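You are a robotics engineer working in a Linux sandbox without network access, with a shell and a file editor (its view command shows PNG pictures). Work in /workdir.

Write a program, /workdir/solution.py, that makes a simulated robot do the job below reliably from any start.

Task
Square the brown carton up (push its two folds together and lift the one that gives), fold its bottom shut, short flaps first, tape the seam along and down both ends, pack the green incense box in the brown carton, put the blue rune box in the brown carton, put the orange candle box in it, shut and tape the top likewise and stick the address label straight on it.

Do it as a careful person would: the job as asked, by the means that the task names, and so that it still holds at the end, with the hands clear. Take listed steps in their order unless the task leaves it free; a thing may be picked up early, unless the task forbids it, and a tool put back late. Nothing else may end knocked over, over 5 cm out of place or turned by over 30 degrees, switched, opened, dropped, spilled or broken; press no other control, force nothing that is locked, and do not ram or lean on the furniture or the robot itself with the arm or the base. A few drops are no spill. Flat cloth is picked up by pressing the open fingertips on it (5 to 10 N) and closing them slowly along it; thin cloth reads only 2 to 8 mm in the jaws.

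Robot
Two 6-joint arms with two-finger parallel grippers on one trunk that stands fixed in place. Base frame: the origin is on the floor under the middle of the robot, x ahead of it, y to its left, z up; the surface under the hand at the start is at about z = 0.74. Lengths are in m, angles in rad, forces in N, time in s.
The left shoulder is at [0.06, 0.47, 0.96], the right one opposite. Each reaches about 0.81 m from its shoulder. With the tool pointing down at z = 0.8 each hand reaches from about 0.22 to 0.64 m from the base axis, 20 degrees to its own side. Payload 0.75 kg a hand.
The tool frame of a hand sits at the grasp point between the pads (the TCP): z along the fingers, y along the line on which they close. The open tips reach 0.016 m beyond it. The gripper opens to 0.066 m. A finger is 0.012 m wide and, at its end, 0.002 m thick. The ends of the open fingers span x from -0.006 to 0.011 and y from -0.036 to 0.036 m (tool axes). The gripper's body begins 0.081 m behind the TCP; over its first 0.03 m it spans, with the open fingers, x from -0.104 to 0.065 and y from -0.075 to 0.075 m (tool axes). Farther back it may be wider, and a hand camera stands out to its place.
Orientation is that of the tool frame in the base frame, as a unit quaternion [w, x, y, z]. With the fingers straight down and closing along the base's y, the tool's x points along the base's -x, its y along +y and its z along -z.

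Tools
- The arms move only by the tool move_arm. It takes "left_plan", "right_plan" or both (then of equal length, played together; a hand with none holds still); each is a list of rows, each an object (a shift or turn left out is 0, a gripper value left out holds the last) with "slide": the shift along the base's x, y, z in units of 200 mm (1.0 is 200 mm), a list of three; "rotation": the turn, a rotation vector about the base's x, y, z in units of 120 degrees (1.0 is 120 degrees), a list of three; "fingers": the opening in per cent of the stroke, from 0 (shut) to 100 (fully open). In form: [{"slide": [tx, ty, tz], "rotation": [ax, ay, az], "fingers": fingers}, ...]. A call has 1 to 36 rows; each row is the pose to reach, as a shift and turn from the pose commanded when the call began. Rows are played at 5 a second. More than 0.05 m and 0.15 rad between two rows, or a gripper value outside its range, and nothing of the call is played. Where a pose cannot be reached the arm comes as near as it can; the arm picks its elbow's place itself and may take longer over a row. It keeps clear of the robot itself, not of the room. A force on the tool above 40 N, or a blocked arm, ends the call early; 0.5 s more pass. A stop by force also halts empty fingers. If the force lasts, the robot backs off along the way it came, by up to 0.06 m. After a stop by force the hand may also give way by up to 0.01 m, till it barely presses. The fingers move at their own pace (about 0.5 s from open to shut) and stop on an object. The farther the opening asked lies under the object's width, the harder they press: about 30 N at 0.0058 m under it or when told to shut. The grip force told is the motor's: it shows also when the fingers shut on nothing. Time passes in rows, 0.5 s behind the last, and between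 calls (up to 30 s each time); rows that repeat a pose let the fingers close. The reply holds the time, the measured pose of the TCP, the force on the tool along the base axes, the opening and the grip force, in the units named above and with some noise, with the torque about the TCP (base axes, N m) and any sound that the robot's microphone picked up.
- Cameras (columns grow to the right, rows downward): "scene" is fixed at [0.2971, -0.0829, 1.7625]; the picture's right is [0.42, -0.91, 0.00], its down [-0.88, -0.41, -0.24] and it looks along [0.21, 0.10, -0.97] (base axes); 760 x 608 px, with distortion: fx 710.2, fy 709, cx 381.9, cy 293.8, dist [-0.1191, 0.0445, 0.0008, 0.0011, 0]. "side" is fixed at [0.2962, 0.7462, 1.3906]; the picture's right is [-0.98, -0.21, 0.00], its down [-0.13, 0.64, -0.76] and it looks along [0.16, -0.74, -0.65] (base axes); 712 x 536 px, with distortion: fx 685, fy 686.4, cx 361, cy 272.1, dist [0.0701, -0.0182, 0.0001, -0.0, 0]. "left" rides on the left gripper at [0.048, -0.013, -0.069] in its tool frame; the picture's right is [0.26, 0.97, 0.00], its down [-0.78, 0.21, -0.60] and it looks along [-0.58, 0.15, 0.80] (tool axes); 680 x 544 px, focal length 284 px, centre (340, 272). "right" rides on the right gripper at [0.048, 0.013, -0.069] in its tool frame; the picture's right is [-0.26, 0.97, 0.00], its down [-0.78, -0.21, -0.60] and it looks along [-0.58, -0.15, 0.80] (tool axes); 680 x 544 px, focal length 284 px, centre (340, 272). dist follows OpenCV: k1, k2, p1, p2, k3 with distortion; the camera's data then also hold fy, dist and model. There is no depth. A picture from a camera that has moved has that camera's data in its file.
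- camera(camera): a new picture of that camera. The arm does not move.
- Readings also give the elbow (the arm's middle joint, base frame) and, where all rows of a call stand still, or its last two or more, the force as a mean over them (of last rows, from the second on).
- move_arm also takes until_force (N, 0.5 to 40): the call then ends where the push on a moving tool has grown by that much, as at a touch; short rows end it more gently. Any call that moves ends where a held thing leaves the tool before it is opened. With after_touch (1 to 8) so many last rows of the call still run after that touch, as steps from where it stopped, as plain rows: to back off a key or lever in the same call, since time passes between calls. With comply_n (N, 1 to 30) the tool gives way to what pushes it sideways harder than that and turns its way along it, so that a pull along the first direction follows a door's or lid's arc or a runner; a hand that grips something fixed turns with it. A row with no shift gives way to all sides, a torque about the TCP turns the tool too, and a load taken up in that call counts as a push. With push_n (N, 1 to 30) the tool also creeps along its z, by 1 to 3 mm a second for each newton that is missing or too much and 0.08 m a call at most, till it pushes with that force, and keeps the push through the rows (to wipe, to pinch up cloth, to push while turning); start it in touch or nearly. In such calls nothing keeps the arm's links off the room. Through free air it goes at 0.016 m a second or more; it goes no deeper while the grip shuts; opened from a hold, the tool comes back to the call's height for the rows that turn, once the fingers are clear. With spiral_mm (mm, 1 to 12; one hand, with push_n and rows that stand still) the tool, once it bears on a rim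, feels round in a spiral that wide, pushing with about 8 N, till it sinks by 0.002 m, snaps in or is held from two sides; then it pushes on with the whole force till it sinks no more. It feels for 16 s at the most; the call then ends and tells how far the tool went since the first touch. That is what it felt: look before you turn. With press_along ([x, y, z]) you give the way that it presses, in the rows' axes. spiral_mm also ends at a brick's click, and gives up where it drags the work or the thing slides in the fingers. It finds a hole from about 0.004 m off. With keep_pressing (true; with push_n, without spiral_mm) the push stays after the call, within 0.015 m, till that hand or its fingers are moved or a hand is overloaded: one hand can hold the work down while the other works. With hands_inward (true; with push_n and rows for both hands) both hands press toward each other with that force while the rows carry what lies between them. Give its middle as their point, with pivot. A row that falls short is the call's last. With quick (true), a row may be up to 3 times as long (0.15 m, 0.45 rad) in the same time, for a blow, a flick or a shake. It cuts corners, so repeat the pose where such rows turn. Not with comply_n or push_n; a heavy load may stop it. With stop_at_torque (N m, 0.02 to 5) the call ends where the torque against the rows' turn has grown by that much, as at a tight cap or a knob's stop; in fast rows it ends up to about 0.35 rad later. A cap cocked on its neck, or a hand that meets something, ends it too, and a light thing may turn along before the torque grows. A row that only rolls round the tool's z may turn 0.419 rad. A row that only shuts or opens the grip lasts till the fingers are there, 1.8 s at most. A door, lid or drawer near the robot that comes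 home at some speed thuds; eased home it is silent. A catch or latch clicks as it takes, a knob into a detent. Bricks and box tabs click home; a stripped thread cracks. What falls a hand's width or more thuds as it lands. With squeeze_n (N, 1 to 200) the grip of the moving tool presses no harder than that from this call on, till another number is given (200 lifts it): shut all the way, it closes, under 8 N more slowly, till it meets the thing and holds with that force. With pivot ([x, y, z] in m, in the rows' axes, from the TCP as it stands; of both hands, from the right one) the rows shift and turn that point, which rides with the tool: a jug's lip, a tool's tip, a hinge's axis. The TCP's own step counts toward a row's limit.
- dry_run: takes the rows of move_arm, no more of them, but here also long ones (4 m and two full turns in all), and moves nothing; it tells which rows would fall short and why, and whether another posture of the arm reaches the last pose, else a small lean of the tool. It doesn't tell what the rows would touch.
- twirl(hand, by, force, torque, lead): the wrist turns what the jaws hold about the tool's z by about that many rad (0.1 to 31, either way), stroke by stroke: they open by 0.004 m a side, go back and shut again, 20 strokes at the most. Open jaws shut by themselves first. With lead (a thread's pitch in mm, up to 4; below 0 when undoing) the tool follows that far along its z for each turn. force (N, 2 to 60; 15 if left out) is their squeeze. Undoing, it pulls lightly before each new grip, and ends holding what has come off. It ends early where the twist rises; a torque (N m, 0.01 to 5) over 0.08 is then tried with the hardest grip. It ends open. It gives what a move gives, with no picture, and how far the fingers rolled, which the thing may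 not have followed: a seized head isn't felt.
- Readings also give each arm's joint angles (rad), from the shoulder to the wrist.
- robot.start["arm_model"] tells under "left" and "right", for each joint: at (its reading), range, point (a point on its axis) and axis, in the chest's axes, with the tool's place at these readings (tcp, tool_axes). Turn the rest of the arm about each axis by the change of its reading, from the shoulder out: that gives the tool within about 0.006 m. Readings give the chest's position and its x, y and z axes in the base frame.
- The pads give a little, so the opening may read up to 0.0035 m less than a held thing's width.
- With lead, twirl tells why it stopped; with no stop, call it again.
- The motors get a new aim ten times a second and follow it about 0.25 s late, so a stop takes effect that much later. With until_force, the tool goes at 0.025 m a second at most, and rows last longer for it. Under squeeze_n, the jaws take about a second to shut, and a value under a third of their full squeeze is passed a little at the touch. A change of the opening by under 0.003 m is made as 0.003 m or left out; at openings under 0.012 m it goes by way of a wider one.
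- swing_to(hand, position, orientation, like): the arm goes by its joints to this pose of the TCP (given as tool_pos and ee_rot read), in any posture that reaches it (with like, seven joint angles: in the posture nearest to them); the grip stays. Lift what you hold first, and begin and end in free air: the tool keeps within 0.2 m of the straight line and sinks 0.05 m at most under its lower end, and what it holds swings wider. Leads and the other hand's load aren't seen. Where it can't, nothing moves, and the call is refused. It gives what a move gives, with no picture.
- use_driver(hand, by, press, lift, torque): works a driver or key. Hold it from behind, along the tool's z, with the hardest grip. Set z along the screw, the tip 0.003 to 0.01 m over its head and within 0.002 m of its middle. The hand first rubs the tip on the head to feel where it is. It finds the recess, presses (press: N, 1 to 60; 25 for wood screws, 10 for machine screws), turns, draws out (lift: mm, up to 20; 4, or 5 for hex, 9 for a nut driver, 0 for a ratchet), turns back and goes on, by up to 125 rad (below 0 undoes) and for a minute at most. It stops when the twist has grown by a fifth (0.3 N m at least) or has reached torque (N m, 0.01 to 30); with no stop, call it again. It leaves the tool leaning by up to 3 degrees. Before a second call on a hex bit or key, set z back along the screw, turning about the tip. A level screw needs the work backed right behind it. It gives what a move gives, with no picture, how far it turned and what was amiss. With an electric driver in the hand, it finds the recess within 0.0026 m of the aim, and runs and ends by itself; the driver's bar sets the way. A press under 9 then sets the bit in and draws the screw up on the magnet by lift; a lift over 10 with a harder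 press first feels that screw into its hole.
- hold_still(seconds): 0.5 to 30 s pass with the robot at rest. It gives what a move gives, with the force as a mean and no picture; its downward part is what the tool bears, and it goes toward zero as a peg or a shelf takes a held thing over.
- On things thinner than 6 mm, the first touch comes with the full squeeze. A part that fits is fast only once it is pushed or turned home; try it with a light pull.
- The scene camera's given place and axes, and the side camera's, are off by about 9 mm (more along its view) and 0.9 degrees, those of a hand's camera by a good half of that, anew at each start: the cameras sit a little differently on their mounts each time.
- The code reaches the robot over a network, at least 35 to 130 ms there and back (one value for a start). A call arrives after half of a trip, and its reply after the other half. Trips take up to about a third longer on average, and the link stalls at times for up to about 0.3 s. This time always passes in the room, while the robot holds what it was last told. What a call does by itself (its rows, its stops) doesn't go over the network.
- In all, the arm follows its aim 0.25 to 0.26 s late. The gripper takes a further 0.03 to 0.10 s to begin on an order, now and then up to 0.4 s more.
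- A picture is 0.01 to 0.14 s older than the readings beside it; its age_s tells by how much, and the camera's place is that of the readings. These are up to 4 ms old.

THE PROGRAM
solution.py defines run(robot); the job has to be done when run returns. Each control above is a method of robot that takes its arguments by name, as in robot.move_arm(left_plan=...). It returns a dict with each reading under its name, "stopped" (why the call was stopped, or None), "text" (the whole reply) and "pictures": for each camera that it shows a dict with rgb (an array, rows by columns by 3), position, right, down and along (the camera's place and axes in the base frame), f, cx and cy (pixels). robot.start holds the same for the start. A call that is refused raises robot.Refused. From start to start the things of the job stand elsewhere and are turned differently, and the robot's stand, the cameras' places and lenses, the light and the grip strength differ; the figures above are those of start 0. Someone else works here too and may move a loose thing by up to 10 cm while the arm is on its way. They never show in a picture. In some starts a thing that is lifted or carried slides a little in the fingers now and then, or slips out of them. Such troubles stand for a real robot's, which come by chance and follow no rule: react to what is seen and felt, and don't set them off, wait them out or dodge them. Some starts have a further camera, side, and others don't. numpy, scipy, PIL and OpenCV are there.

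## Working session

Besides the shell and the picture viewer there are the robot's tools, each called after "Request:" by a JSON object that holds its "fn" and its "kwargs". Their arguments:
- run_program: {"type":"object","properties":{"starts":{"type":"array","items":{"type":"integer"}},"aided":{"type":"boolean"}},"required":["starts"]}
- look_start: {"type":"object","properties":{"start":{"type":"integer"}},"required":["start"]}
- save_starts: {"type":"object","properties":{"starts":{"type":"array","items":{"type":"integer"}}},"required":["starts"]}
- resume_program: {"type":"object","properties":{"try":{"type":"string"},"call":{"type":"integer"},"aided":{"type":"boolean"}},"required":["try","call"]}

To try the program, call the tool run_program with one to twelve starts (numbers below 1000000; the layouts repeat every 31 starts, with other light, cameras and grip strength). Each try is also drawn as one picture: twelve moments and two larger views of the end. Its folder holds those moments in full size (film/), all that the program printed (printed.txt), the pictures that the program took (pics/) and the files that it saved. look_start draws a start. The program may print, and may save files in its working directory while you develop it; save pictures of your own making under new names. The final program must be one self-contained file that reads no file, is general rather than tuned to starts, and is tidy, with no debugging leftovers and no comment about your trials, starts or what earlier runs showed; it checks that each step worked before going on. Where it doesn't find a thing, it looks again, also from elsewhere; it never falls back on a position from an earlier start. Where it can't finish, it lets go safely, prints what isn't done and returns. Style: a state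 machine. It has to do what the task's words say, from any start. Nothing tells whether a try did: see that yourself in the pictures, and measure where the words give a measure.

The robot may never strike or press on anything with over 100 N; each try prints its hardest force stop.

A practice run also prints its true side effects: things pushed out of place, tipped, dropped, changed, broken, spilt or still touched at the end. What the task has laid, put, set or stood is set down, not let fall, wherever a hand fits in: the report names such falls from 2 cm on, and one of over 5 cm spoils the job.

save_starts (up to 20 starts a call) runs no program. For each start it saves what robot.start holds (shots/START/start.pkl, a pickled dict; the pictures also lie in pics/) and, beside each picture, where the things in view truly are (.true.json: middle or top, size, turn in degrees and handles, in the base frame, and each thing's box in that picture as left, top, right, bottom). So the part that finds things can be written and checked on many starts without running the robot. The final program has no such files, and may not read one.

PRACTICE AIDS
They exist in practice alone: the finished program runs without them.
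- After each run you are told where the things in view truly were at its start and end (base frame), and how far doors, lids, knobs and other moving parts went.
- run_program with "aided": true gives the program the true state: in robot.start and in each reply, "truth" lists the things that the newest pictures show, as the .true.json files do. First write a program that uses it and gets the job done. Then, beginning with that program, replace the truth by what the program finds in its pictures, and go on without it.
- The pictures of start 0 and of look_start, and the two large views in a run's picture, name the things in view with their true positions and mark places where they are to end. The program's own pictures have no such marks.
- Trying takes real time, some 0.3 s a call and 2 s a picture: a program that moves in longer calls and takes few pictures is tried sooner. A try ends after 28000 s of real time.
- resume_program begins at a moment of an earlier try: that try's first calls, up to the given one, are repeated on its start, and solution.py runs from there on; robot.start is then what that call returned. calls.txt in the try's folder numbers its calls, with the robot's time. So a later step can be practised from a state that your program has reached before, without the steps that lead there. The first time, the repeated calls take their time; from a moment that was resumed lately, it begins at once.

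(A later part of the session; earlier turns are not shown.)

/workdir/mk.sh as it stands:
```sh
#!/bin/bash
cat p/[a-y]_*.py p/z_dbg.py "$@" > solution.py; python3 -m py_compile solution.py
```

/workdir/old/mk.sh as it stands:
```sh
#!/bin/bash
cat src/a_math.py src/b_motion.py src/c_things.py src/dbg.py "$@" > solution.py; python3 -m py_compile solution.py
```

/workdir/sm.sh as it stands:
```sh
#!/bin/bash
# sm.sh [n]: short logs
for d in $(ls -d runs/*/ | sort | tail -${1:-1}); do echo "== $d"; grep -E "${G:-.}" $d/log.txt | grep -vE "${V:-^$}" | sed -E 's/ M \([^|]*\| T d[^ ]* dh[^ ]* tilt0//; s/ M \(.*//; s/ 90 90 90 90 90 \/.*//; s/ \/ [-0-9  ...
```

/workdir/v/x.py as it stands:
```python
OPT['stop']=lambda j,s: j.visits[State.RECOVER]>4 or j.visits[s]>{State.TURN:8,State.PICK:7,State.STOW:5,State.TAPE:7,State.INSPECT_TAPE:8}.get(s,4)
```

Request:
{"fn": "resume_program", "kwargs": {"try": "091_start98", "call": 495, "aided": true}}

```text
start 98: the program ran to its end; ended at 1396 s after 286 calls; force stops 0; side effects: none; picture: runs/095_start98/film.png
truly, at the start (base frame, m): brown carton middle [0.481, 0.077, 0.742], turned -90.0 degrees; green incense box middle [0.415, 0.385, 0.762], turned -87.0 degrees; brown carton inside top [0.437, 0.077, 0.818], turned -90.0 degrees; blue rune box middle [0.721, -0.392, 0.765], turned 105.0 degrees; orange candle box middle [0.633, -0.441, 0.774], turned 116.0 degrees; address label middle [0.55, 0.385, 0.824], turned -90.0 degrees; brown carton left bottom flap middle [0.396, 0.113, 0.748], turned to 0.0 degrees (shut 90.0, open 0.0); brown carton front bottom flap middle [0.392, 0.077, 0.742], turned to 0.0 degrees (shut 90.0, open 0.0); brown carton left wall middle [0.481, 0.112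, 0.748], turned to 2.0 degrees (shut 90.0, open 0.0); brown carton left top flap middle [0.566, 0.112, 0.748], turned to 0.0 degrees (shut 90.0, open 0.0); order board middle [0.515, 0.385, 0.744], turned -90.0 degrees; label feeder middle [0.576, 0.385, 0.786], turned -90.0 degrees; brown carton front top flap middle [0.57, 0.077, 0.742], turned to 0.0 degrees (shut 90.0, open 0.0); brown carton back bottom flap middle [0.392, -0.072, 0.751], turned to 0.0 degrees (shut 90.0, open 0.0); brown carton back wall middle [0.481, -0.073, 0.751], turned to 178.0 degrees (shut 90.0, open 0.0); brown carton back top flap middle [0.57, -0.073, 0.751], turned to 0.0 degrees (shut 90.0, open 0.0)
truly, at the end (base frame, m): brown carton middle [0.516, -0.025, 0.792], turned -56.0 degrees; brown carton inside top [0.453, -0.068, 0.748], turned -56.0 degrees; blue rune box middle [0.501, -0.099, 0.763], turned 125.0 degrees; orange candle box middle [0.449, -0.02, 0.772], turned -146.0 degrees; address label middle [0.474, -0.051, 0.845], turned -146.0 degrees; brown carton back wall middle [0.39, -0.112, 0.792], turned to 90.3 degrees (shut 90.0, open 0.0); brown carton back top flap middle [0.421, -0.091, 0.843], turned to 90.0 degrees (shut 90.0, open 0.0); brown carton left wall middle [0.389, 0.024, 0.792], turned to 89.7 degrees (shut 90.0, open 0.0); brown carton left top flap middle [0.411, -0.008, 0.839], turned to 89.9 degrees (shut 90.0, open 0.0); brown carton right top flap middle [0.494, -0.129, 0.839], turned to 89.9 degrees (shut 90.0, open 0.0); brown carton back bottom flap middle [0.421, -0.091, 0.742], turned to 90.0 degrees (shut 90.0, open 0.0); brown carton front top flap middle [0.484, -0.046, 0.843], turned to 90.2 degrees (shut 90.0, open 0.0); brown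 carton right wall middle [0.516, -0.161, 0.792], turned to 89.7 degrees (shut 90.0, open 0.0); brown carton left bottom flap middle [0.411, -0.008, 0.745], turned to 89.7 degrees (shut 90.0, open 0.0); brown carton right bottom flap middle [0.494, -0.129, 0.745], turned to 89.7 degrees (shut 90.0, open 0.0); red tape gun middle [0.562, -0.304, 0.778], turned -150.0 degrees
truly, parts that move: brown carton left bottom flap turns from 90 (shut) to 0 (open) degrees: 0 at the start, 0 to 89.7 on the way, 89.7 at the end; brown carton front bottom flap turns from 90 (shut) to 0 (open) degrees: 0 at the start, 0 to 90 on the way, 90 at the end; brown carton left wall turns from 90 (shut) to 0 (open) degrees: 2 at the start, 2 to 89.8 on the way, 89.7 at the end; brown carton left top flap turns from 90 (shut) to 0 (open) degrees: 0 at the start, -42 to 90 on the way, 89.9 at the end; brown carton front top flap turns from 90 (shut) to 0 (open) degrees: 0 at the start, -37.4 to 90.3 on the way, 90.2 at the end; brown carton back bottom flap turns from 90 (shut) to 0 (open) degrees: 0 at the start, 0 to 90 on the way, 90 at the end; brown carton back wall turns from 90 (shut) to 0 (open) degrees: 178 at the start, 90.2 to 178 on the way, 90.3 at the end; brown carton back top flap turns from 90 (shut) to 0 (open) degrees: 0 at the start, -39.4 to 90.3 on the way, 90 at the end
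The job is done.
```

```bash
cd /workdir && ./sm.sh 1
```

```text
== runs/095_start98/
495 PICK cf1.00 w56.2 90 -42 -41 -39 -36
507 STOW cf0.83 w0.93 tr0.78 blue (-52,-22,-29)1 90 -42 -41 -39 -36
525 PICK cf1.00 w54.2 90 -42 -41 -39 -36
539 STOW cf0.87 w0.90 tr0.74 orang(42,-23,-21)-0 90 -42 -41 -39 -36
558 SHORT_FLAPS cf0.86 w0.90 90 61 62 -39 -36
573 LONG_FLAPS cf0.90 w0.91 90 84 85 28 24
612 CREASE cf0.92 w0.87 90 87 87 44 45
626 TURN cf0.95 w0.91 90 87 87 44 44
641 TAKE_GUN cf0.89 w21.8 90 87 87 44 44
    (147, 27) -140,-40 -126,-44r -125,-45 -126,-45/4 -126,-45/8 -126,-40/9 -126,-30/9r -126,-23/9 -127,-9/9r -127,-4/9 -104,27 -94,15r -6,26rrr 138,-3rrrr 127,-8 126,-5r 127,-18 126,-40/-5r 126,-44/-5 188,64/-5S
658 TAPE rg0.62/11(-2,3,-3) rg0.60/11(-0,2,-1) cf0.92 OK
721 INSPECT_TAPE #################0.50 #####0.53
724 PUT_GUN tr0.89
741 PEEL cf0.91 w0.4
755 STICK cf0.76 tr1.00 (30, 25, 90)
774 INSPECT_LABEL True tr1.00 addre(2,-28,53)-1 M-0.4
calls 781 cpu 76
The job is done.
```

View /workdir/runs/095_start98/film.png

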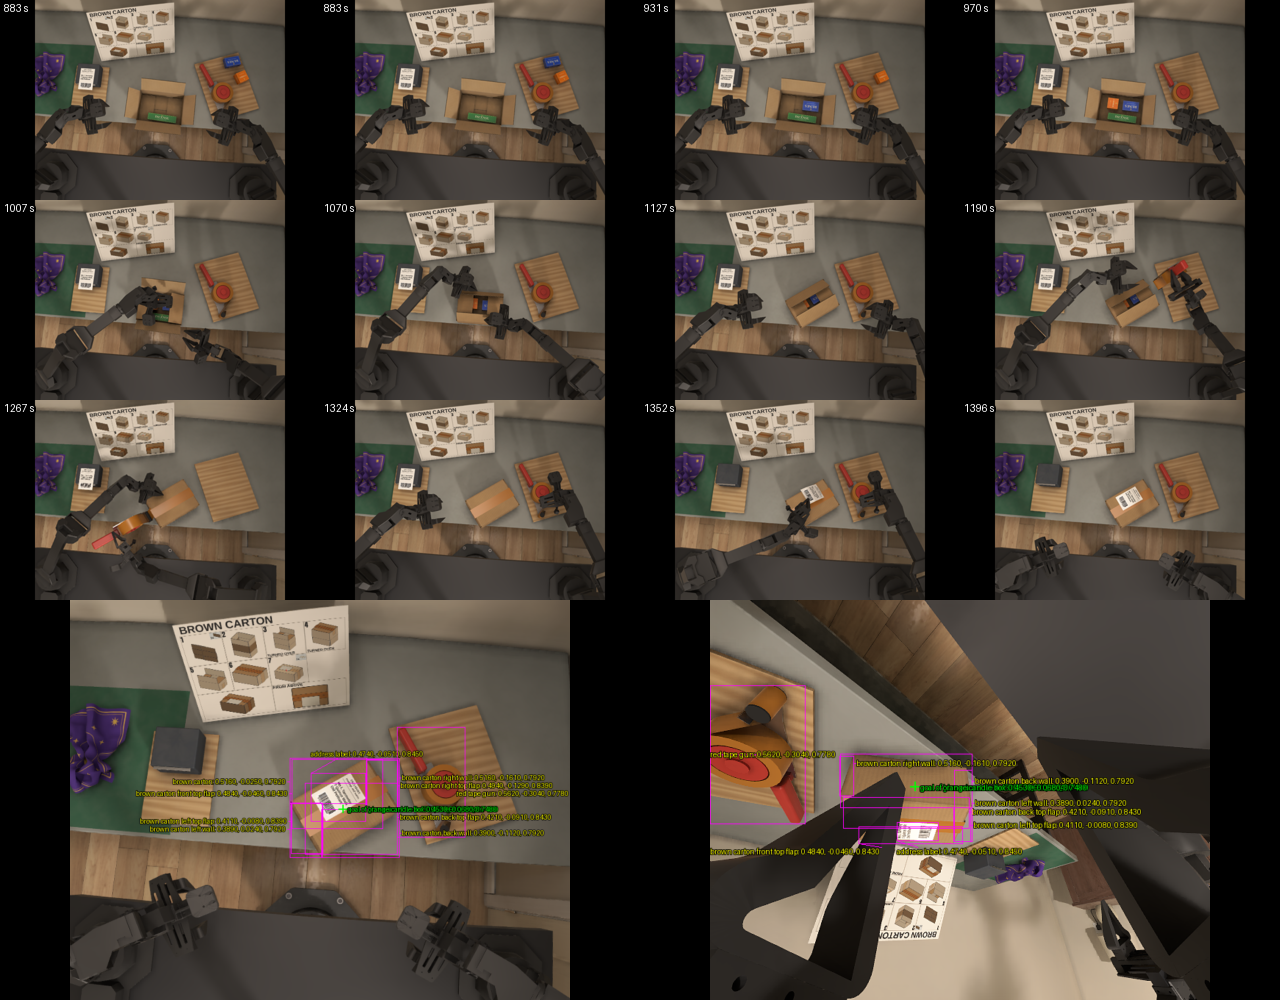

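```bash
cd /workdir && ls runs/095_start98/film runs/095_start98/pics | tail -30 && rm -rf old/p_095 && cp -r p old/p_095
```

```text
734_scene.json
734_scene.png
776_left.json
776_left.png
777_scene.json
777_scene.png
793_right.json
793_right.png
794_scene.json
794_scene.png
795_scene.json
795_scene.png
800_left.json
800_left.png
804_left.json
804_left.png
813_left.json
813_left.png
814_right.json
814_right.png
815_scene.json
815_scene.png
816_scene.json
816_scene.png
829_left.json
829_left.png
831_right.json
831_right.png
832_scene.json
832_scene.png
```

```bash
cd /workdir && python3 - <<'EOF'
import cv2
a=cv2.imread('runs/095_start98/pics/832_scene.png')[230:430,330:560]; b=cv2.imread('runs/095_start98/pics/829_left.png')[120:420,150:495]; c=cv2.imread('runs/095_start98/pics/831_right.png')[120:420,150:495]
cv2.imwrite('v/a.png',cv2.hconcat([cv2.resize(x,(506,440),interpolation=cv2.INTER_CUBIC) for x in (a,b,c)]))
EOF
./mk.sh v/tt.py v/x.py; df -h /workdir | tail -1; du -sh runs
```

```text
/dev/vda        252G  5.3G   76G   7% /
3.5G	runs
```

View /workdir/v/a.png

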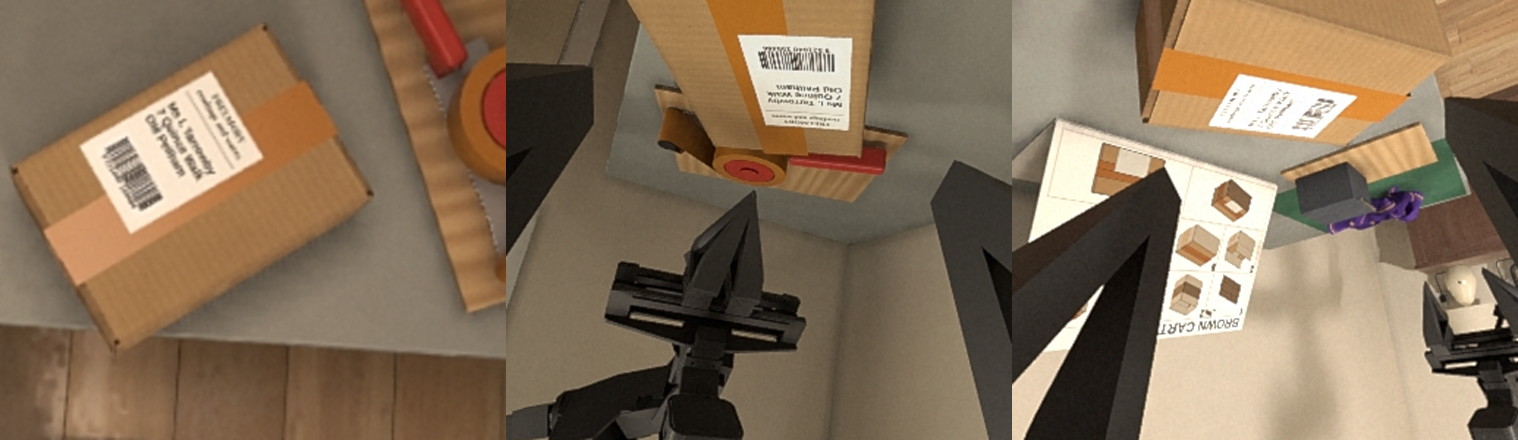

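Request:
{"fn": "run_program", "kwargs": {"starts": [131,143,145,148,136,139], "aided": true}}

```text
start 131: the program ran to its end; ended at 1263 s after 678 calls; force stops 0; side effects: none; picture: runs/096_start131/film.png
truly, at the start (base frame, m): brown carton middle [0.453, 0.033, 0.742], turned -84.0 degrees; green incense box middle [0.6, 0.308, 0.762], turned 84.0 degrees; brown carton inside top [0.409, 0.028, 0.818], turned -84.0 degrees; blue rune box middle [0.663, -0.436, 0.765], turned 105.0 degrees; orange candle box middle [0.575, -0.485, 0.774], turned 116.0 degrees; address label middle [0.466, 0.328, 0.824], turned 81.0 degrees; brown carton back bottom flap middle [0.381, -0.126, 0.751], turned to 0.0 degrees (shut 90.0, open 0.0); brown carton back wall middle [0.469, -0.116, 0.751], turned to 178.0 degrees (shut 90.0, open 0.0); brown carton front bottom flap middle [0.365, 0.023, 0.742], turned to 0.0 degrees (shut 90.0, open 0.0); brown carton left bottom flap middle [0.365, 0.059, 0.748], turned to 0.0 degrees (shut 90.0, open 0.0); brown carton back top flap middle [0.558, -0.107, 0.751], turned to 0.0 degrees (shut 90.0, open 0.0); brown carton left wall middle [0.449, 0.068, 0.748], turned to 2.0 degrees (shut 90.0, open 0.0); red tape gun middle [0.506, -0.355, 0.778], turned -150.0 degrees; label feeder middle [0.441, 0.332, 0.786], turned 81.0 degrees; brown carton front top flap middle [0.542, 0.042, 0.742], turned to 0.0 degrees (shut 90.0, open 0.0); brown carton left top flap middle [0.534, 0.077, 0.748], turned to 0.0 degrees (shut 90.0, open 0.0)
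truly, at the end (base frame, m): brown carton middle [0.444, 0.071, 0.792], turned -16.0 degrees; green incense box middle [0.424, -0.048, 0.76], turned 163.0 degrees; brown carton inside top [0.423, -0.003, 0.748], turned -16.0 degrees; blue rune box middle [0.473, 0.005, 0.763], turned 164.0 degrees; orange candle box middle [0.387, 0.032, 0.772], turned -107.0 degrees; address label middle [0.433, 0.023, 0.845], turned 76.0 degrees; brown carton left top flap middle [0.352, 0.018, 0.839], turned to 89.9 degrees (shut 90.0, open 0.0); brown carton left wall middle [0.316, 0.028, 0.792], turned to 89.8 degrees (shut 90.0, open 0.0); brown carton back top flap middle [0.413, -0.04, 0.843], turned to 89.9 degrees (shut 90.0, open 0.0); brown carton back wall middle [0.402, -0.077, 0.792], turned to 90.2 degrees (shut 90.0, open 0.0); label feeder middle [0.441, 0.332, 0.786], turned 81.0 degrees; brown carton front top flap middle [0.434, 0.034, 0.843], turned to 90.2 degrees (shut 90.0, open 0.0); brown carton left bottom flap middle [0.352, 0.018, 0.745], turned to 89.7 degrees (shut 90.0, open 0.0); brown carton back bottom flap middle [0.413, -0.04, 0.742], turned to 90.0 degrees (shut 90.0, open 0.0); red tape gun middle [0.498, -0.354, 0.778], turned -151.0 degrees; brown carton right top flap middle [0.494, -0.023, 0.839], turned to 89.9 degrees (shut 90.0, open 0.0)
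truly, parts that move: brown carton back bottom flap turns from 90 (shut) to 0 (open) degrees: 0 at the start, -1.4 to 90.3 on the way, 90 at the end; brown carton back wall turns from 90 (shut) to 0 (open) degrees: 178 at the start, 71.1 to 178 on the way, 90.2 at the end; brown carton front bottom flap turns from 90 (shut) to 0 (open) degrees: 0 at the start, -1.5 to 90.3 on the way, 90 at the end; brown carton left bottom flap turns from 90 (shut) to 0 (open) degrees: 0 at the start, -21.9 to 93.8 on the way, 89.7 at the end; brown carton back top flap turns from 90 (shut) to 0 (open) degrees: 0 at the start, -40.7 to 90.3 on the way, 89.9 at the end; brown carton left wall turns from 90 (shut) to 0 (open) degrees: 2 at the start, 2 to 109 on the way, 89.8 at the end; brown carton front top flap turns from 90 (shut) to 0 (open) degrees: 0 at the start, -39.2 to 90.3 on the way, 90.2 at the end; brown carton left top flap turns from 90 (shut) to 0 (open) degrees: 0 at the start, -42 to 90 on the way, 89.9 at the end
The job is done.

start 143: the program ran to its end; ended at 1434 s after 784 calls; force stops 0; side effects: none; picture: runs/096_start143/film.png
truly, at the start (base frame, m): brown carton middle [0.504, 0.05, 0.742], turned -91.0 degrees; green incense box middle [0.657, 0.283, 0.762], turned 75.0 degrees; brown carton inside top [0.459, 0.05, 0.818], turned -91.0 degrees; blue rune box middle [0.435, -0.33, 0.765], turned -93.0 degrees; orange candle box middle [0.534, -0.312, 0.774], turned -82.0 degrees; address label middle [0.529, 0.326, 0.824], turned 72.0 degrees; brown carton back bottom flap middle [0.413, -0.099, 0.751], turned to 0.0 degrees (shut 90.0, open 0.0); brown carton left bottom flap middle [0.419, 0.086, 0.748],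 turned to 0.0 degrees (shut 90.0, open 0.0); brown carton right bottom flap middle [0.417, -0.135, 0.744], turned to -0.0 degrees (shut 90.0, open 0.0); label feeder middle [0.504, 0.334, 0.786], turned 72.0 degrees; brown carton front bottom flap middle [0.415, 0.05, 0.742], turned to 0.0 degrees (shut 90.0, open 0.0); brown carton left wall middle [0.504, 0.085, 0.748], turned to 2.0 degrees (shut 90.0, open 0.0); brown carton back wall middle [0.502, -0.1, 0.751], turned to 178.0 degrees (shut 90.0, open 0.0); brown carton right wall middle [0.502, -0.136, 0.744], turned to 2.0 degrees (shut 90.0, open 0.0); order board middle [0.562, 0.315, 0.744], turned 72.0 degrees; brown carton left top flap middle [0.589, 0.084, 0.748], turned to 0.0 degrees (shut 90.0, open 0.0)
truly, at the end (base frame, m): brown carton middle [0.452, -0.006, 0.792], turned -16.0 degrees; green incense box middle [0.416, -0.128, 0.76], turned 163.0 degrees; brown carton inside top [0.43, -0.079, 0.748], turned -16.0 degrees; blue rune box middle [0.477, -0.071, 0.763], turned -17.0 degrees; orange candle box middle [0.387, -0.043, 0.772], turned 72.0 degrees; address label middle [0.433, -0.062, 0.845], turned -107.0 degrees; brown carton left top flap middle [0.36, -0.059, 0.839], turned to 89.9 degrees (shut 90.0, open 0.0); brown carton back top flap middle [0.42, -0.117, 0.843], turned to 90.0 degrees (shut 90.0, open 0.0); brown carton left wall middle [0.323, -0.048, 0.792], turned to 89.8 degrees (shut 90.0, open 0.0); brown carton back wall middle [0.409, -0.153, 0.792], turned to 90.2 degrees (shut 90.0, open 0.0); brown carton front top flap middle [0.441, -0.042, 0.843], turned to 90.2 degrees (shut 90.0, open 0.0); brown carton left bottom flap middle [0.36, -0.059, 0.745], turned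 to 89.7 degrees (shut 90.0, open 0.0); brown carton back bottom flap middle [0.42, -0.117, 0.742], turned to 90.0 degrees (shut 90.0, open 0.0); brown carton right top flap middle [0.501, -0.1, 0.839], turned to 89.9 degrees (shut 90.0, open 0.0); label feeder middle [0.504, 0.334, 0.786], turned 72.0 degrees; brown carton front bottom flap middle [0.441, -0.042, 0.742], turned to 90.0 degrees (shut 90.0, open 0.0)
truly, parts that move: brown carton back bottom flap turns from 90 (shut) to 0 (open) degrees: 0 at the start, -1.4 to 90.3 on the way, 90 at the end; brown carton left bottom flap turns from 90 (shut) to 0 (open) degrees: 0 at the start, -21.1 to 91.2 on the way, 89.7 at the end; brown carton right bottom flap turns from 90 (shut) to 0 (open) degrees: -0 at the start, -20.4 to 99 on the way, 89.7 at the end; brown carton front bottom flap turns from 90 (shut) to 0 (open) degrees: 0 at the start, -1.5 to 90.3 on the way, 90 at the end; brown carton left wall turns from 90 (shut) to 0 (open) degrees: 2 at the start, 2 to 109.8 on the way, 89.8 at the end; brown carton back wall turns from 90 (shut) to 0 (open) degrees: 178 at the start, 70.2 to 178 on the way, 90.2 at the end; brown carton right wall turns from 90 (shut) to 0 (open) degrees: 2 at the start, 2 to 109.8 on the way, 89.8 at the end; brown carton left top flap turns from 90 (shut) to 0 (open) degrees: 0 at the start, -41.1 to 91 on the way, 89.9 at the end
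Trouble as I tried to tape the seam: the seam is out of the gun's reach
The job is done.

start 145: the program ran to its end; ended at 441 s after 187 calls; force stops 0; side effects: order carton left bottom is still touched; picture: runs/096_start145/film.png
truly, at the start (base frame, m): brown carton middle [0.459, -0.001, 0.742], turned -104.0 degrees; green incense box middle [0.598, 0.285, 0.762], turned 91.0 degrees; brown carton inside top [0.416, 0.009, 0.818], turned -104.0 degrees; blue rune box middle [0.38, -0.369, 0.765], turned -92.0 degrees; orange candle box middle [0.479, -0.35, 0.774], turned -81.0 degrees; address label middle [0.463, 0.29, 0.824], turned 88.0 degrees; brown carton back wall middle [0.423, -0.147, 0.751], turned to 178.0 degrees (shut 90.0, open 0.0); brown carton back bottom flap middle [0.337, -0.125, 0.751], turned to 0.0 degrees (shut 90.0, open 0.0); brown carton back top flap middle [0.509, -0.168, 0.751], turned to 0.0 degrees (shut 90.0, open 0.0); brown carton left bottom flap middle [0.385, 0.053, 0.748], turned to 0.0 degrees (shut 90.0, open 0.0); brown carton front bottom flap middle [0.373, 0.02, 0.742], turned to 0.0 degrees (shut 90.0, open 0.0); brown carton left wall middle [0.468, 0.033, 0.748], turned to 2.0 degrees (shut 90.0, open 0.0); label feeder middle [0.437, 0.291, 0.786], turned 88.0 degrees; brown carton front top flap middle [0.545, -0.023, 0.742], turned to 0.0 degrees (shut 90.0, open 0.0); brown carton left top flap middle [0.55, 0.012, 0.748], turned to 0.0 degrees (shut 90.0, open 0.0); order board middle [0.498, 0.289, 0.744], turned 88.0 degrees
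truly, at the end (base frame, m): brown carton middle [0.283, 0.106, 0.918], turned -27.0 degrees; green incense box middle [0.598, 0.285, 0.762], turned 91.0 degrees; brown carton inside top [0.34, 0.127, 0.984], turned -27.0 degrees; blue rune box middle [0.38, -0.369, 0.765], turned -92.0 degrees; orange candle box middle [0.479, -0.35, 0.774], turned -81.0 degrees; address label middle [0.463, 0.29, 0.824], turned 88.0 degrees; brown carton back bottom flap middle [0.403, 0.144, 1.043], turned to 0.3 degrees (shut 90.0, open 0.0); brown carton left bottom flap middle [0.263, 0.144, 1.072], turned to -6.6 degrees (shut 90.0, open 0.0); brown carton back wall middle [0.387, 0.202, 0.978], turned to 93.7 degrees (shut 90.0, open 0.0); brown carton left wall middle [0.251, 0.197, 1.008], turned to 86.3 degrees (shut 90.0, open 0.0); brown carton left top flap middle [0.236, 0.253, 0.945], turned to 0.0 degrees (shut 90.0, open 0.0); brown carton back top flap middle [0.371, 0.26, 0.912], turned to 0.3 degrees (shut 90.0, open 0.0); brown carton front bottom flap middle [0.3, 0.048, 0.984], turned to 0.7 degrees (shut 90.0, open 0.0); brown carton right bottom flap middle [0.433, 0.056, 0.953], turned to 4.4 degrees (shut 90.0, open 0.0); brown carton right wall middle [0.419, 0.11, 0.889], turned to 86.3 degrees (shut 90.0, open 0.0); brown carton front top flap middle [0.267, 0.164, 0.853], turned to 1.2 degrees (shut 90.0, open 0.0)
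truly, parts that move: brown carton back wall turns from 90 (shut) to 0 (open) degrees: 178 at the start, 69.9 to 178 on the way, 93.7 at the end; brown carton back bottom flap turns from 90 (shut) to 0 (open) degrees: 0 at the start, -1.9 to 0.4 on the way, 0.3 at the end; brown carton back top flap turns from 90 (shut) to 0 (open) degrees: 0 at the start, -0.2 to 0.3 on the way, 0.3 at the end; brown carton left bottom flap turns from 90 (shut) to 0 (open) degrees: 0 at the start, -20.6 to 1.9 on the way, -6.6 at the end; brown carton front bottom flap turns from 90 (shut) to 0 (open) degrees: 0 at the start, -0.9 to 1.2 on the way, 0.7 at the end; brown carton left wall turns from 90 (shut) to 0 (open) degrees: 2 at the start, 2 to 110.1 on the way, 86.3 at the end; brown carton front top flap turns from 90 (shut) to 0 (open) degrees: 0 at the start, -0.9 to 2 on the way, 1.2 at the end; brown carton left top flap turns from 90 (shut) to 0 (open) degrees: 0 at the start, 0 to 0 on the way, 0 at the end
Trouble as I tried to fold the short flaps: the carton is not as expected
Trouble as I tried to let go and look again: the carton is not to be made out
Trouble as I tried to let go and look again: the carton is not to be made out
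Trouble as I tried to let go and look again: the carton is not to be made out
Trouble as I tried to let go and look again: the carton is not to be made out

start 148: the program ran to its end; ended at 388 s after 194 calls; force stops 0; side effects: none; picture: runs/096_start148/film.png
truly, at the start (base frame, m): green incense box middle [0.584, 0.325, 0.762], turned 87.0 degrees; brown carton inside top [0.37, 0.049, 0.818], turned -80.0 degrees; blue rune box middle [0.45, -0.325, 0.765], turned -97.0 degrees; orange candle box middle [0.551, -0.314, 0.774], turned -86.0 degrees; address label middle [0.45, 0.34, 0.824], turned 84.0 degrees; brown carton left bottom flap middle [0.325, 0.076, 0.748], turned to 0.0 degrees (shut 90.0, open 0.0); brown carton left wall middle [0.408, 0.091, 0.748], turned to 2.0 degrees (shut 90.0, open 0.0); brown carton front bottom flap middle [0.327, 0.041, 0.742], turned to 0.0 degrees (shut 90.0, open 0.0); brown carton back bottom flap middle [0.353, -0.107, 0.751], turned to 0.0 degrees (shut 90.0, open 0.0); brown carton back wall middle [0.441, -0.091, 0.751], turned to 178.0 degrees (shut 90.0, open 0.0); brown carton left top flap middle [0.492, 0.106, 0.748], turned to 0.0 degrees (shut 90.0, open 0.0); label feeder middle [0.424, 0.343, 0.786], turned 84.0 degrees; brown carton front top flap middle [0.502, 0.072, 0.742], turned to 0.0 degrees (shut 90.0, open 0.0); brown carton back top flap middle [0.528, -0.075, 0.751], turned to 0.0 degrees (shut 90.0, open 0.0); order board middle [0.485, 0.336, 0.744], turned 84.0 degrees
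truly, at the end (base frame, m): brown carton middle [0.386, 0.087, 0.866], turned -23.0 degrees; green incense box middle [0.584, 0.325, 0.762], turned 87.0 degrees; brown carton inside top [0.416, 0.158, 0.911], turned -23.0 degrees; blue rune box middle [0.45, -0.325, 0.765], turned -97.0 degrees; orange candle box middle [0.551, -0.314, 0.774], turned -86.0 degrees; address label middle [0.45, 0.34, 0.824], turned 84.0 degrees; brown carton front bottom flap middle [0.386, 0.088, 0.955], turned to 1.1 degrees (shut 90.0, open 0.0); brown carton left bottom flap middle [0.345, 0.178, 0.951], turned to -0.1 degrees (shut 90.0, open 0.0); brown carton back bottom flap middle [0.509, 0.178, 0.955], turned to 0.5 degrees (shut 90.0, open 0.0); brown carton right bottom flap middle [0.549, 0.089, 0.951], turned to 1.6 degrees (shut 90.0, open 0.0); brown carton left wall middle [0.345, 0.178, 0.866], turned to 59.1 degrees (shut 90.0, open 0.0); label feeder middle [0.424, 0.343, 0.786], turned 84.0 degrees; brown carton back wall middle [0.509, 0.178, 0.866], turned to 120.9 degrees (shut 90.0, open 0.0); brown carton right wall middle [0.55, 0.088, 0.866], turned to 59.1 degrees (shut 90.0, open 0.0); brown carton front top flap middle [0.386, 0.087, 0.778], turned to -0.1 degrees (shut 90.0, open 0.0); brown carton left top flap middle [0.345, 0.178, 0.782], turned to 0.0 degrees (shut 90.0, open 0.0)
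truly, parts that move: brown carton left bottom flap turns from 90 (shut) to 0 (open) degrees: 0 at the start, -20.8 to 1.6 on the way, -0.1 at the end; brown carton left wall turns from 90 (shut) to 0 (open) degrees: 2 at the start, 2 to 109.6 on the way, 59.1 at the end; brown carton front bottom flap turns from 90 (shut) to 0 (open) degrees: 0 at the start, -0.9 to 1.4 on the way, 1.1 at the end; brown carton back bottom flap turns from 90 (shut) to 0 (open) degrees: 0 at the start, -0.9 to 0.5 on the way, 0.5 at the end; brown carton back wall turns from 90 (shut) to 0 (open) degrees: 178 at the start, 70.4 to 178 on the way, 120.9 at the end; brown carton left top flap turns from 90 (shut) to 0 (open) degrees: 0 at the start, 0 to 0 on the way, 0 at the end; brown carton front top flap turns from 90 (shut) to 0 (open) degrees: 0 at the start, -1 to 0.1 on the way, -0.1 at the end; brown carton back top flap turns from 90 (shut) to 0 (open) degrees: 0 at the start, -0.2 to 1 on the way, 1 at the end
Trouble as I tried to fold the short flaps: the carton is not as expected
Trouble as I tried to shear the carton till it is true: the right arm has no way to do this
Trouble as I tried to shear the carton till it is true: the right arm has no way to do this
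Trouble as I tried to shear the carton till it is true: the right arm has no way to do this

start 136: the program ran to its end; ended at 319 s after 155 calls; force stops 0; side effects: none; picture: runs/096_start136/film.png
truly, at the start (base frame, m): brown carton middle [0.421, 0.036, 0.742], turned -88.0 degrees; green incense box middle [0.43, 0.415, 0.762], turned -179.0 degrees; brown carton inside top [0.377, 0.035, 0.818], turned -88.0 degrees; blue rune box middle [0.604, -0.456, 0.765], turned 91.0 degrees; orange candle box middle [0.507, -0.482, 0.774], turned 102.0 degrees; address label middle [0.425, 0.28, 0.824], turned 178.0 degrees; brown carton left bottom flap middle [0.336, 0.069, 0.748], turned to 0.0 degrees (shut 90.0, open 0.0); brown carton left wall middle [0.42, 0.071, 0.748], turned to 2.0 degrees (shut 90.0, open 0.0); brown carton front bottom flap middle [0.333, 0.034, 0.742], turned to 0.0 degrees (shut 90.0, open 0.0); label feeder middle [0.424, 0.254, 0.786], turned 178.0 degrees; brown carton left top flap middle [0.505, 0.074, 0.748], turned to 0.0 degrees (shut 90.0, open 0.0); brown carton front top flap middle [0.51, 0.039, 0.742], turned to 0.0 degrees (shut 90.0, open 0.0); brown carton back bottom flap middle [0.337, -0.116, 0.751], turned to 0.0 degrees (shut 90.0, open 0.0); order board middle [0.426, 0.315, 0.744], turned 178.0 degrees; brown carton back wall middle [0.425, -0.114, 0.751], turned to 178.0 degrees (shut 90.0, open 0.0); red tape gun middle [0.472, -0.338, 0.778], turned -164.0 degrees
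truly, at the end (base frame, m): brown carton middle [0.464, -0.125, 0.742], turned -96.0 degrees; green incense box middle [0.43, 0.415, 0.762], turned -179.0 degrees; brown carton inside top [0.42, -0.12, 0.818], turned -96.0 degrees; blue rune box middle [0.604, -0.456, 0.765], turned 91.0 degrees; orange candle box middle [0.507, -0.482, 0.774], turned 102.0 degrees; address label middle [0.425, 0.28, 0.824], turned 178.0 degrees; brown carton left bottom flap middle [0.39, -0.023, 0.817], turned to 0.0 degrees (shut 90.0, open 0.0); brown carton left wall middle [0.475, -0.032, 0.817], turned to 75.9 degrees (shut 90.0, open 0.0); brown carton right bottom flap middle [0.366, -0.245, 0.816], turned to -0.0 degrees (shut 90.0, open 0.0); brown carton right wall middle [0.45, -0.254, 0.816], turned to 75.9 degrees (shut 90.0, open 0.0); brown carton back bottom flap middle [0.372, -0.151, 0.891], turned to 0.1 degrees (shut 90.0, open 0.0); brown carton back wall middle [0.46, -0.161, 0.891], turned to 104.1 degrees (shut 90.0, open 0.0); red tape gun middle [0.472, -0.338, 0.778], turned -164.0 degrees; brown carton right top flap middle [0.535, -0.263, 0.816], turned to -0.0 degrees (shut 90.0, open 0.0); brown carton back top flap middle [0.549, -0.171, 0.891], turned to 0.1 degrees (shut 90.0, open 0.0); brown carton left top flap middle [0.559, -0.041, 0.817], turned to 0.0 degrees (shut 90.0, open 0.0)
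truly, parts that move: brown carton left bottom flap turns from 90 (shut) to 0 (open) degrees: 0 at the start, 0 to 0 on the way, 0 at the end; brown carton left wall turns from 90 (shut) to 0 (open) degrees: 2 at the start, 2 to 106.5 on the way, 75.9 at the end; brown carton front bottom flap turns from 90 (shut) to 0 (open) degrees: 0 at the start, 0 to 0.1 on the way, 0.1 at the end; brown carton left top flap turns from 90 (shut) to 0 (open) degrees: 0 at the start, 0 to 0 on the way, 0 at the end; brown carton front top flap turns from 90 (shut) to 0 (open) degrees: 0 at the start, 0 to 0.1 on the way, 0.1 at the end; brown carton back bottom flap turns from 90 (shut) to 0 (open) degrees: 0 at the start, 0 to 0.1 on the way, 0.1 at the end; brown carton back wall turns from 90 (shut) to 0 (open) degrees: 178 at the start, 73.5 to 178 on the way, 104.1 at the end; brown carton back top flap turns from 90 (shut) to 0 (open) degrees: 0 at the start, 0 to 0.1 on the way, 0.1 at the end
Trouble as I tried to stand the carton up: no free way for the right arm
Trouble as I tried to stand the carton up: no free way for the right arm
Trouble as I tried to stand the carton up: no free way for the right arm
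Trouble as I tried to stand the carton up: no free way for the right arm

start 139: the program ran to its end; ended at 1335 s after 729 calls; force stops 0; side effects: none; picture: runs/096_start139/film.png
truly, at the start (base frame, m): brown carton middle [0.415, 0.035, 0.742], turned -90.0 degrees; green incense box middle [0.54, 0.415, 0.762], turned 178.0 degrees; brown carton inside top [0.37, 0.035, 0.818], turned -90.0 degrees; blue rune box middle [0.52, -0.302, 0.765], turned -173.0 degrees; orange candle box middle [0.556, -0.397, 0.774], turned -162.0 degrees; address label middle [0.528, 0.28, 0.824], turned 175.0 degrees; brown carton back bottom flap middle [0.326, -0.115, 0.751], turned to 0.0 degrees (shut 90.0, open 0.0); brown carton back wall middle [0.415, -0.115, 0.751], turned to 178.0 degrees (shut 90.0, open 0.0); brown carton left bottom flap middle [0.33, 0.07, 0.748], turned to 0.0 degrees (shut 90.0, open 0.0); brown carton front bottom flap middle [0.326, 0.035, 0.742], turned to 0.0 degrees (shut 90.0, open 0.0); brown carton left wall middle [0.415, 0.07, 0.748], turned to 2.0 degrees (shut 90.0, open 0.0); brown carton back top flap middle [0.504, -0.115, 0.751], turned to 0.0 degrees (shut 90.0, open 0.0); label feeder middle [0.525, 0.254, 0.786], turned 175.0 degrees; brown carton front top flap middle [0.504, 0.035, 0.742], turned to 0.0 degrees (shut 90.0, open 0.0); brown carton left top flap middle [0.5, 0.07, 0.748], turned to 0.0 degrees (shut 90.0, open 0.0); order board middle [0.531, 0.315, 0.744], turned 175.0 degrees
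truly, at the end (base frame, m): brown carton middle [0.517, -0.029, 0.792], turned -57.0 degrees; green incense box middle [0.415, -0.097, 0.76], turned 125.0 degrees; brown carton inside top [0.452, -0.071, 0.748], turned -57.0 degrees; blue rune box middle [0.495, -0.093, 0.763], turned -58.0 degrees; orange candle box middle [0.446, -0.019, 0.772], turned -58.0 degrees; address label middle [0.475, -0.056, 0.845], turned -147.0 degrees; brown carton back top flap middle [0.42, -0.092, 0.843], turned to 89.9 degrees (shut 90.0, open 0.0); brown carton back wall middle [0.388, -0.113, 0.792], turned to 90.2 degrees (shut 90.0, open 0.0); brown carton left top flap middle [0.412, -0.009, 0.839], turned to 89.9 degrees (shut 90.0, open 0.0); brown carton left wall middle [0.392, 0.023, 0.792], turned to 89.8 degrees (shut 90.0, open 0.0); brown carton right top flap middle [0.492, -0.133, 0.839], turned to 89.9 degrees (shut 90.0, open 0.0); brown carton back bottom flap middle [0.42, -0.092, 0.742], turned to 90.0 degrees (shut 90.0, open 0.0); brown carton front top flap middle [0.485, -0.05, 0.843], turned to 90.2 degrees (shut 90.0, open 0.0); brown carton right wall middle [0.513, -0.165, 0.792], turned to 89.8 degrees (shut 90.0, open 0.0); label feeder middle [0.526, 0.254, 0.786], turned 175.0 degrees; red tape gun middle [0.41, -0.444, 0.778], turned -69.0 degrees
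truly, parts that move: brown carton back bottom flap turns from 90 (shut) to 0 (open) degrees: 0 at the start, -1.4 to 90.3 on the way, 90 at the end; brown carton back wall turns from 90 (shut) to 0 (open) degrees: 178 at the start, 71 to 178 on the way, 90.2 at the end; brown carton left bottom flap turns from 90 (shut) to 0 (open) degrees: 0 at the start, -20.5 to 92.5 on the way, 89.7 at the end; brown carton front bottom flap turns from 90 (shut) to 0 (open) degrees: 0 at the start, -1.8 to 90.3 on the way, 90 at the end; brown carton left wall turns from 90 (shut) to 0 (open) degrees: 2 at the start, 2 to 109 on the way, 89.8 at the end; brown carton back top flap turns from 90 (shut) to 0 (open) degrees: 0 at the start, -40.9 to 90.3 on the way, 89.9 at the end; brown carton front top flap turns from 90 (shut) to 0 (open) degrees: 0 at the start, -36.8 to 90.3 on the way, 90.2 at the end; brown carton left top flap turns from 90 (shut) to 0 (open) degrees: 0 at the start, -41.5 to 90 on the way, 89.9 at the end
Trouble as I tried to square the carton: the carton has stayed flat
The job is done.
```

```bash
cd /workdir && W=300 ./sm.sh 6
```

```text
== runs/096_start131/
0 SURVEY 2 0 -0 0 0
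50 LINE_UP cf0.97 w1.00 2 0 -0 0 0
63 SQUARE cf0.86 feel(-0,-1) w0.98 77 0 -0 0 0
92 STAND cf0.80 w0.99 88 -8 -8 1 0
114 SHORT_FLAPS cf0.97 w0.93 87 62 63 -2 -1
128 LONG_FLAPS cf0.78 w0.85 90 86 85 36 26
161 CREASE cf0.90 w0.27
175 TURN cf0.74 w0.89 90 86 86 44 43
189 TAKE_GUN cf0.97 w21.8 90 86 86 44 43
    (172, 2) -142,-39 -127,-46r -127,-44 -127,-37r -126,-25 -126,-15r -127,-8 -98,28 -91,15r -4,25rr 144,-9rrr 127,-18r 126,-15 126,-20r 126,-33 126,-42r 126,-49 177,57S
203 TAPE rg0.73/15(-1,2,-4) cf0.72 OK
262 INSPECT_TAPE #################0.46 #####0.48
265 PUT_GUN tr0.87
281 TURN cf0.85 w0.92
296 TIP_OVER cf0.89 w0.91 90 0 0 0 -0
313 STAND cf0.77 w0.97 90 -8 -9 0 -0
338 SPREAD cf0.86 w0.96 90 -8 -9 -41 -38
352 SPREAD cf0.88 w0.97 90 -42 -41 -40 -38
366 PICK cf0.90 w34.3 90 -42 -41 -40 -38
376 STOW cf0.89 w0.95 tr0.84 green(-13,43,-32)0 90 -42 -41 -40 -38
390 PICK cf1.00 w53.5 90 -42 -41 -40 -38
400 STOW cf0.82 w0.95 tr0.85 blue (-46,-21,-29)0 90 -42 -41 -40 -38
418 PICK cf1.00 w54.5 90 -42 -41 -40 -38
431 STOW cf0.87 w0.94 tr0.78 orang(45,-23,-20)-1 90 -42 -41 -40 -38
450 SHORT_FLAPS cf0.86 w0.88 90 62 61 -40 -38
465 LONG_FLAPS cf0.92 w0.76 90 84 84 27 23
499 CREASE cf0.87 w0.86 90 86 86 44 45
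513 TURN cf0.97 w0.83 90 86 86 44 44
526 TAKE_GUN cf0.95 w21.8 90 86 86 44 44
    (147, 27) -141,-41 -126,-41 -126,-42r -126,-42/4 -126,-35/5r -126,-24/5 -126,-15/5r -126,-14/5 -102,29 -96,15r -7,27rrr 140,-2rrr 126,-8 126,-7r 127,-19r 127,-30 126,-42r 181,64S
542 TAPE rg0.77/11(-3,2,-6) rg0.62/11(-2,1,-4) cf0.89 OK
599 INSPECT_TAPE #################0.42 #####0.51
602 PUT_GUN tr0.86
619 TURN cf0.91 w0.91
635 PEEL cf0.63 w2.0
648 STICK cf0.80 tr0.97 (30, 90, 90)
669 INSPECT_LABEL True tr1.00 addre(-2,-28,53)2 M2.2
calls 678 cpu 156
The job is done.
== runs/096_start136/
0 SURVEY 2 0 -0 0 0
58 LINE_UP cf0.87 w0.98 2 0 -0 0 0
72 SQUARE cf0.90 feel(2,-1) w0.94 76 0 -0 0 0
101 STAND TROUBLE #102 no free way for the right arm ['approach', 'travel', 'route'] last0.94 76 0 -0 0 0
102 RECOVER 76 0 -0 0 0
113 STAND TROUBLE #116 no free way for the right arm ['approach', 'travel', 'route'] last0.94 76 0 -0 0 0
116 RECOVER 76 0 -0 0 0
127 STAND TROUBLE #130 no free way for the right arm ['approach', 'travel', 'route'] last0.94 76 0 -0 0 0
130 RECOVER 76 0 -0 0 0
141 STAND TROUBLE #144 no free way for the right arm ['approach', 'travel', 'route'] last0.94 76 0 -0 0 0
144 RECOVER 76 0 -0 0 0
calls 155 cpu 85
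== runs/096_start139/
0 SURVEY 2 0 0 0 0
59 LINE_UP cf0.77 w1.00 2 0 0 0 0
73 SQUARE TROUBLE #92 the carton has stayed flat ['square'] cf0.89 feel(-1,-0) last0.89 2 0 0 0 0
92 RECOVER 2 0 0 0 0
99 LINE_UP cf0.99 w0.99 2 0 0 0 0
113 SQUARE cf0.92 feel(-1,-0) w0.92 77 0 -0 0 0
140 STAND cf0.82 w0.97 88 -8 -9 0 0
164 SHORT_FLAPS cf0.96 w0.93 87 60 61 -2 -1
179 LONG_FLAPS cf0.72 w0.96 90 85 86 37 25
217 CREASE cf0.95 w0.76
231 TURN cf0.89 w0.93 90 86 86 43 43
244 TAKE_GUN cf0.91 w21.6 90 86 86 43 43
    (162, 2) -143,-40 -127,-46r -126,-45 -126,-39 -126,-31r -126,-20 -127,-10r -126,-6 -100,27 -92,15r -4,25rr 143,-11rrrr 126,-14r 127,-16 126,-22r 126,-32 126,-44r 126,-52 180,62S
262 TAPE rg0.66/14(-3,1,-3) cf0.85 OK
313 INSPECT_TAPE #################0.62 #####0.54
316 PUT_GUN tr0.93
332 TURN cf0.91 w0.91
347 TIP_OVER cf0.83 w0.98 90 0 -0 1 0
364 STAND cf0.77 w0.95 90 -9 -8 1 0
390 SPREAD cf0.93 w0.96 90 -9 -8 -40 -36
402 SPREAD cf0.96 w0.97 90 -42 -42 -40 -36
416 PICK cf0.95 w34.2 90 -42 -42 -40 -36
431 STOW cf0.87 w0.96 tr0.83 green(-2,46,-32)2 90 -42 -42 -40 -36
450 PICK cf1.00 w51.4 90 -42 -42 -40 -36
462 STOW cf0.86 w0.94 tr0.77 blue (-41,-23,-29)0 90 -42 -42 -40 -36
480 PICK cf1.00 w54.4 90 -42 -42 -40 -36
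492 STOW cf0.88 w0.95 tr0.77 orang(48,-22,-20)0 90 -42 -42 -40 -36
510 SHORT_FLAPS cf0.95 w0.94 90 62 64 -40 -36
525 LONG_FLAPS cf0.93 w0.94 90 84 84 27 24
565 CREASE cf0.98 w0.91 90 86 86 45 44
579 TURN cf1.00 w0.97 90 86 86 44 44
594 TAKE_GUN cf0.91 w21.6 90 86 86 44 44
    (147, 20) -143,-35 -126,-46 -125,-48r -126,-46/4 -126,-42/6 -125,-29/6r -126,-22/7 -126,-14/6r -126,-4/6 -102,25 -95,15r -4,27rr 142,-6rrr 127,-16r 127,-16 126,-25r 127,-37 127,-48r 127,-53Sr 184,63S
612 TAPE rg0.76/13(-4,2,-3) cf0.91 OK
669 INSPECT_TAPE #################0.65 #####0.58
672 PUT_GUN tr0.94
687 PEEL cf0.98 w1.1
700 STICK cf0.73 tr1.00 (30, 25, -90)
722 INSPECT_LABEL True tr1.00 addre(0,-27,53)0 M0.1
calls 729 cpu 178
The job is done.
== runs/096_start143/
0 SURVEY 2 0 -0 0 0
50 LINE_UP cf0.85 w0.97 2 0 -0 0 0
64 SQUARE cf0.87 feel(0,-3) w0.97 77 0 -0 0 0
93 STAND cf0.79 w0.98 89 -8 -8 1 0
114 SHORT_FLAPS cf0.93 w0.90 87 62 61 -2 -1
128 LONG_FLAPS cf0.70 w0.96 90 86 85 35 29
164 CREASE cf0.97 w0.93 90 86 86 44 45
178 TURN cf0.96 w0.94 90 87 87 43 43
193 TAKE_GUN cf0.76 w25.2 90 87 87 43 43
208 TAPE TROUBLE #218 the seam is out of the gun's reach ['tape', 'poise_gun', 'taping_ways'] rg0.66/-12(-4,1,-3) last0.76 90 87 87 43 43
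218 RECOVER 90 87 87 43 43
224 PUT_GUN tr0.88 90 87 87 43 43
242 TAKE_GUN cf0.71 w23.4 90 87 87 43 43
    (172, 2) -139,-33 -127,-46 -126,-47r -127,-39 -126,-27r -126,-21 -127,-8r -105,25 -96,15r -11,24rr 138,4rrrrr 127,-9r 126,-6 127,-13 127,-24r 127,-35 126,-40r 127,-47 191,63/-5S
258 TAPE rg0.75/-2(-6,4,-1) rg0.60/-3(-3,2,-4) cf0.88 OK
324 INSPECT_TAPE #################0.54 #####0.55
327 PUT_GUN tr0.90
344 TURN cf0.90 w0.92
359 TIP_OVER cf0.83 w0.81 90 0 -0 0 -0
374 STAND cf0.71 w0.97 90 -8 -8 0 -0
399 SPREAD cf0.89 w0.95 90 -8 -8 -40 -37
411 SPREAD cf0.90 w0.95 90 -41 -40 -40 -37
425 PICK cf1.00 w36.4 90 -41 -40 -40 -37
440 STOW cf0.84 w0.93 tr0.89 green(0,50,-32)-0 90 -41 -40 -40 -37
457 PICK cf1.00 w51.5 90 -41 -40 -40 -37
468 STOW cf0.81 w0.93 tr0.83 blue (-42,-21,-29)-0 90 -41 -40 -40 -37
485 PICK cf1.00 w54.6 90 -41 -40 -40 -37
495 STOW cf0.88 w0.92 tr0.80 orang(52,-23,-20)-1 90 -41 -40 -40 -37
512 SHORT_FLAPS cf0.93 w0.87 90 62 61 -40 -37
527 LONG_FLAPS cf0.90 w0.82 90 83 84 26 24
563 LONG_FLAPS cf0.83 w0.81 90 84 84 29 24
601 CREASE cf0.93 w0.87 90 86 86 44 44
615 TURN cf0.95 w0.88 90 86 86 44 44
628 TAKE_GUN cf0.72 w23.4 90 86 86 44 44
    (141, 27) -136,-36 -126,-42 -127,-44r -126,-47/6 -126,-47/8 -126,-45/11 -126,-36/11r -126,-29/11 -126,-17/11 -127,-8/11r -118,8/10 -103,29 -94,15 -8,26rr 139,0rrrr 127,-16r 126,-15 127,-47/-10r 202,55/-10S
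643 TAPE rg0.72/-3(-5,2,-4) rg0.74/-3(-3,3,-5) cf0.89 OK
709 INSPECT_TAPE #################0.53 #####0.44
712 PUT_GUN tr0.90
728 TURN cf0.87 w0.88
745 PEEL cf0.97 w4.7
759 STICK cf0.89 tr0.76 (30, -100, -90)
777 INSPECT_LABEL True tr0.98 addre(3,-18,53)-1 M-0.7
calls 784 cpu 154
The job is done.
== runs/096_start145/
0 SURVEY 2 0 -0 0 0
50 LINE_UP cf0.89 w1.00 2 0 -0 0 0
64 SQUARE cf0.88 feel(2,-3) w0.95 78 0 -0 0 0
92 STAND cf0.77 w0.95 88 -8 -8 1 0
114 TRUE_UP cf0.82 w0.95 89 -8 -8 1 0
136 SHORT_FLAPS TROUBLE #151 the carton is not as expected ['fold_short_flaps', 'watch'] cf0.87 last0.12
151 RECOVER TROUBLE #160 the carton is not to be made out ['recover', 'reread'] last0.23
160 RECOVER TROUBLE #169 the carton is not to be made out ['recover', 'reread'] last0.22
169 RECOVER TROUBLE #178 the carton is not to be made out ['recover', 'reread'] last0.20
178 RECOVER TROUBLE #187 the carton is not to be made out ['recover', 'reread'] last0.22
calls 187 cpu 198
== runs/096_start148/
0 SURVEY 2 0 -0 0 0
59 LINE_UP cf0.88 w1.00 2 0 -0 0 0
73 SQUARE cf0.90 feel(1,-2) w0.97 77 0 -0 0 0
100 STAND cf0.77 w0.97 88 -8 -9 1 0
122 TRUE_UP cf0.88 w0.97 87 -9 -10 1 0
143 SHORT_FLAPS TROUBLE #158 the carton is not as expected ['fold_short_flaps', 'watch'] cf0.96 last0.37 59 -0 2 1 0
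158 RECOVER 59 -0 2 1 0
167 TRUE_UP TROUBLE #167 the right arm has no way to do this ['standing_ways', 'plan_both', 'plan'] last0.27 59 -0 2 1 0
167 RECOVER 59 -0 2 1 0
176 TRUE_UP TROUBLE #176 the right arm has no way to do this ['standing_ways', 'plan_both', 'plan'] last0.88 59 -0 2 1 0
176 RECOVER 59 -0 2 1 0
185 TRUE_UP TROUBLE #185 the right arm has no way to do this ['standing_ways', 'plan_both', 'plan'] last0.88 59 -0 2 1 0
185 RECOVER 59 -0 2 1 0
calls 194 cpu 109
```

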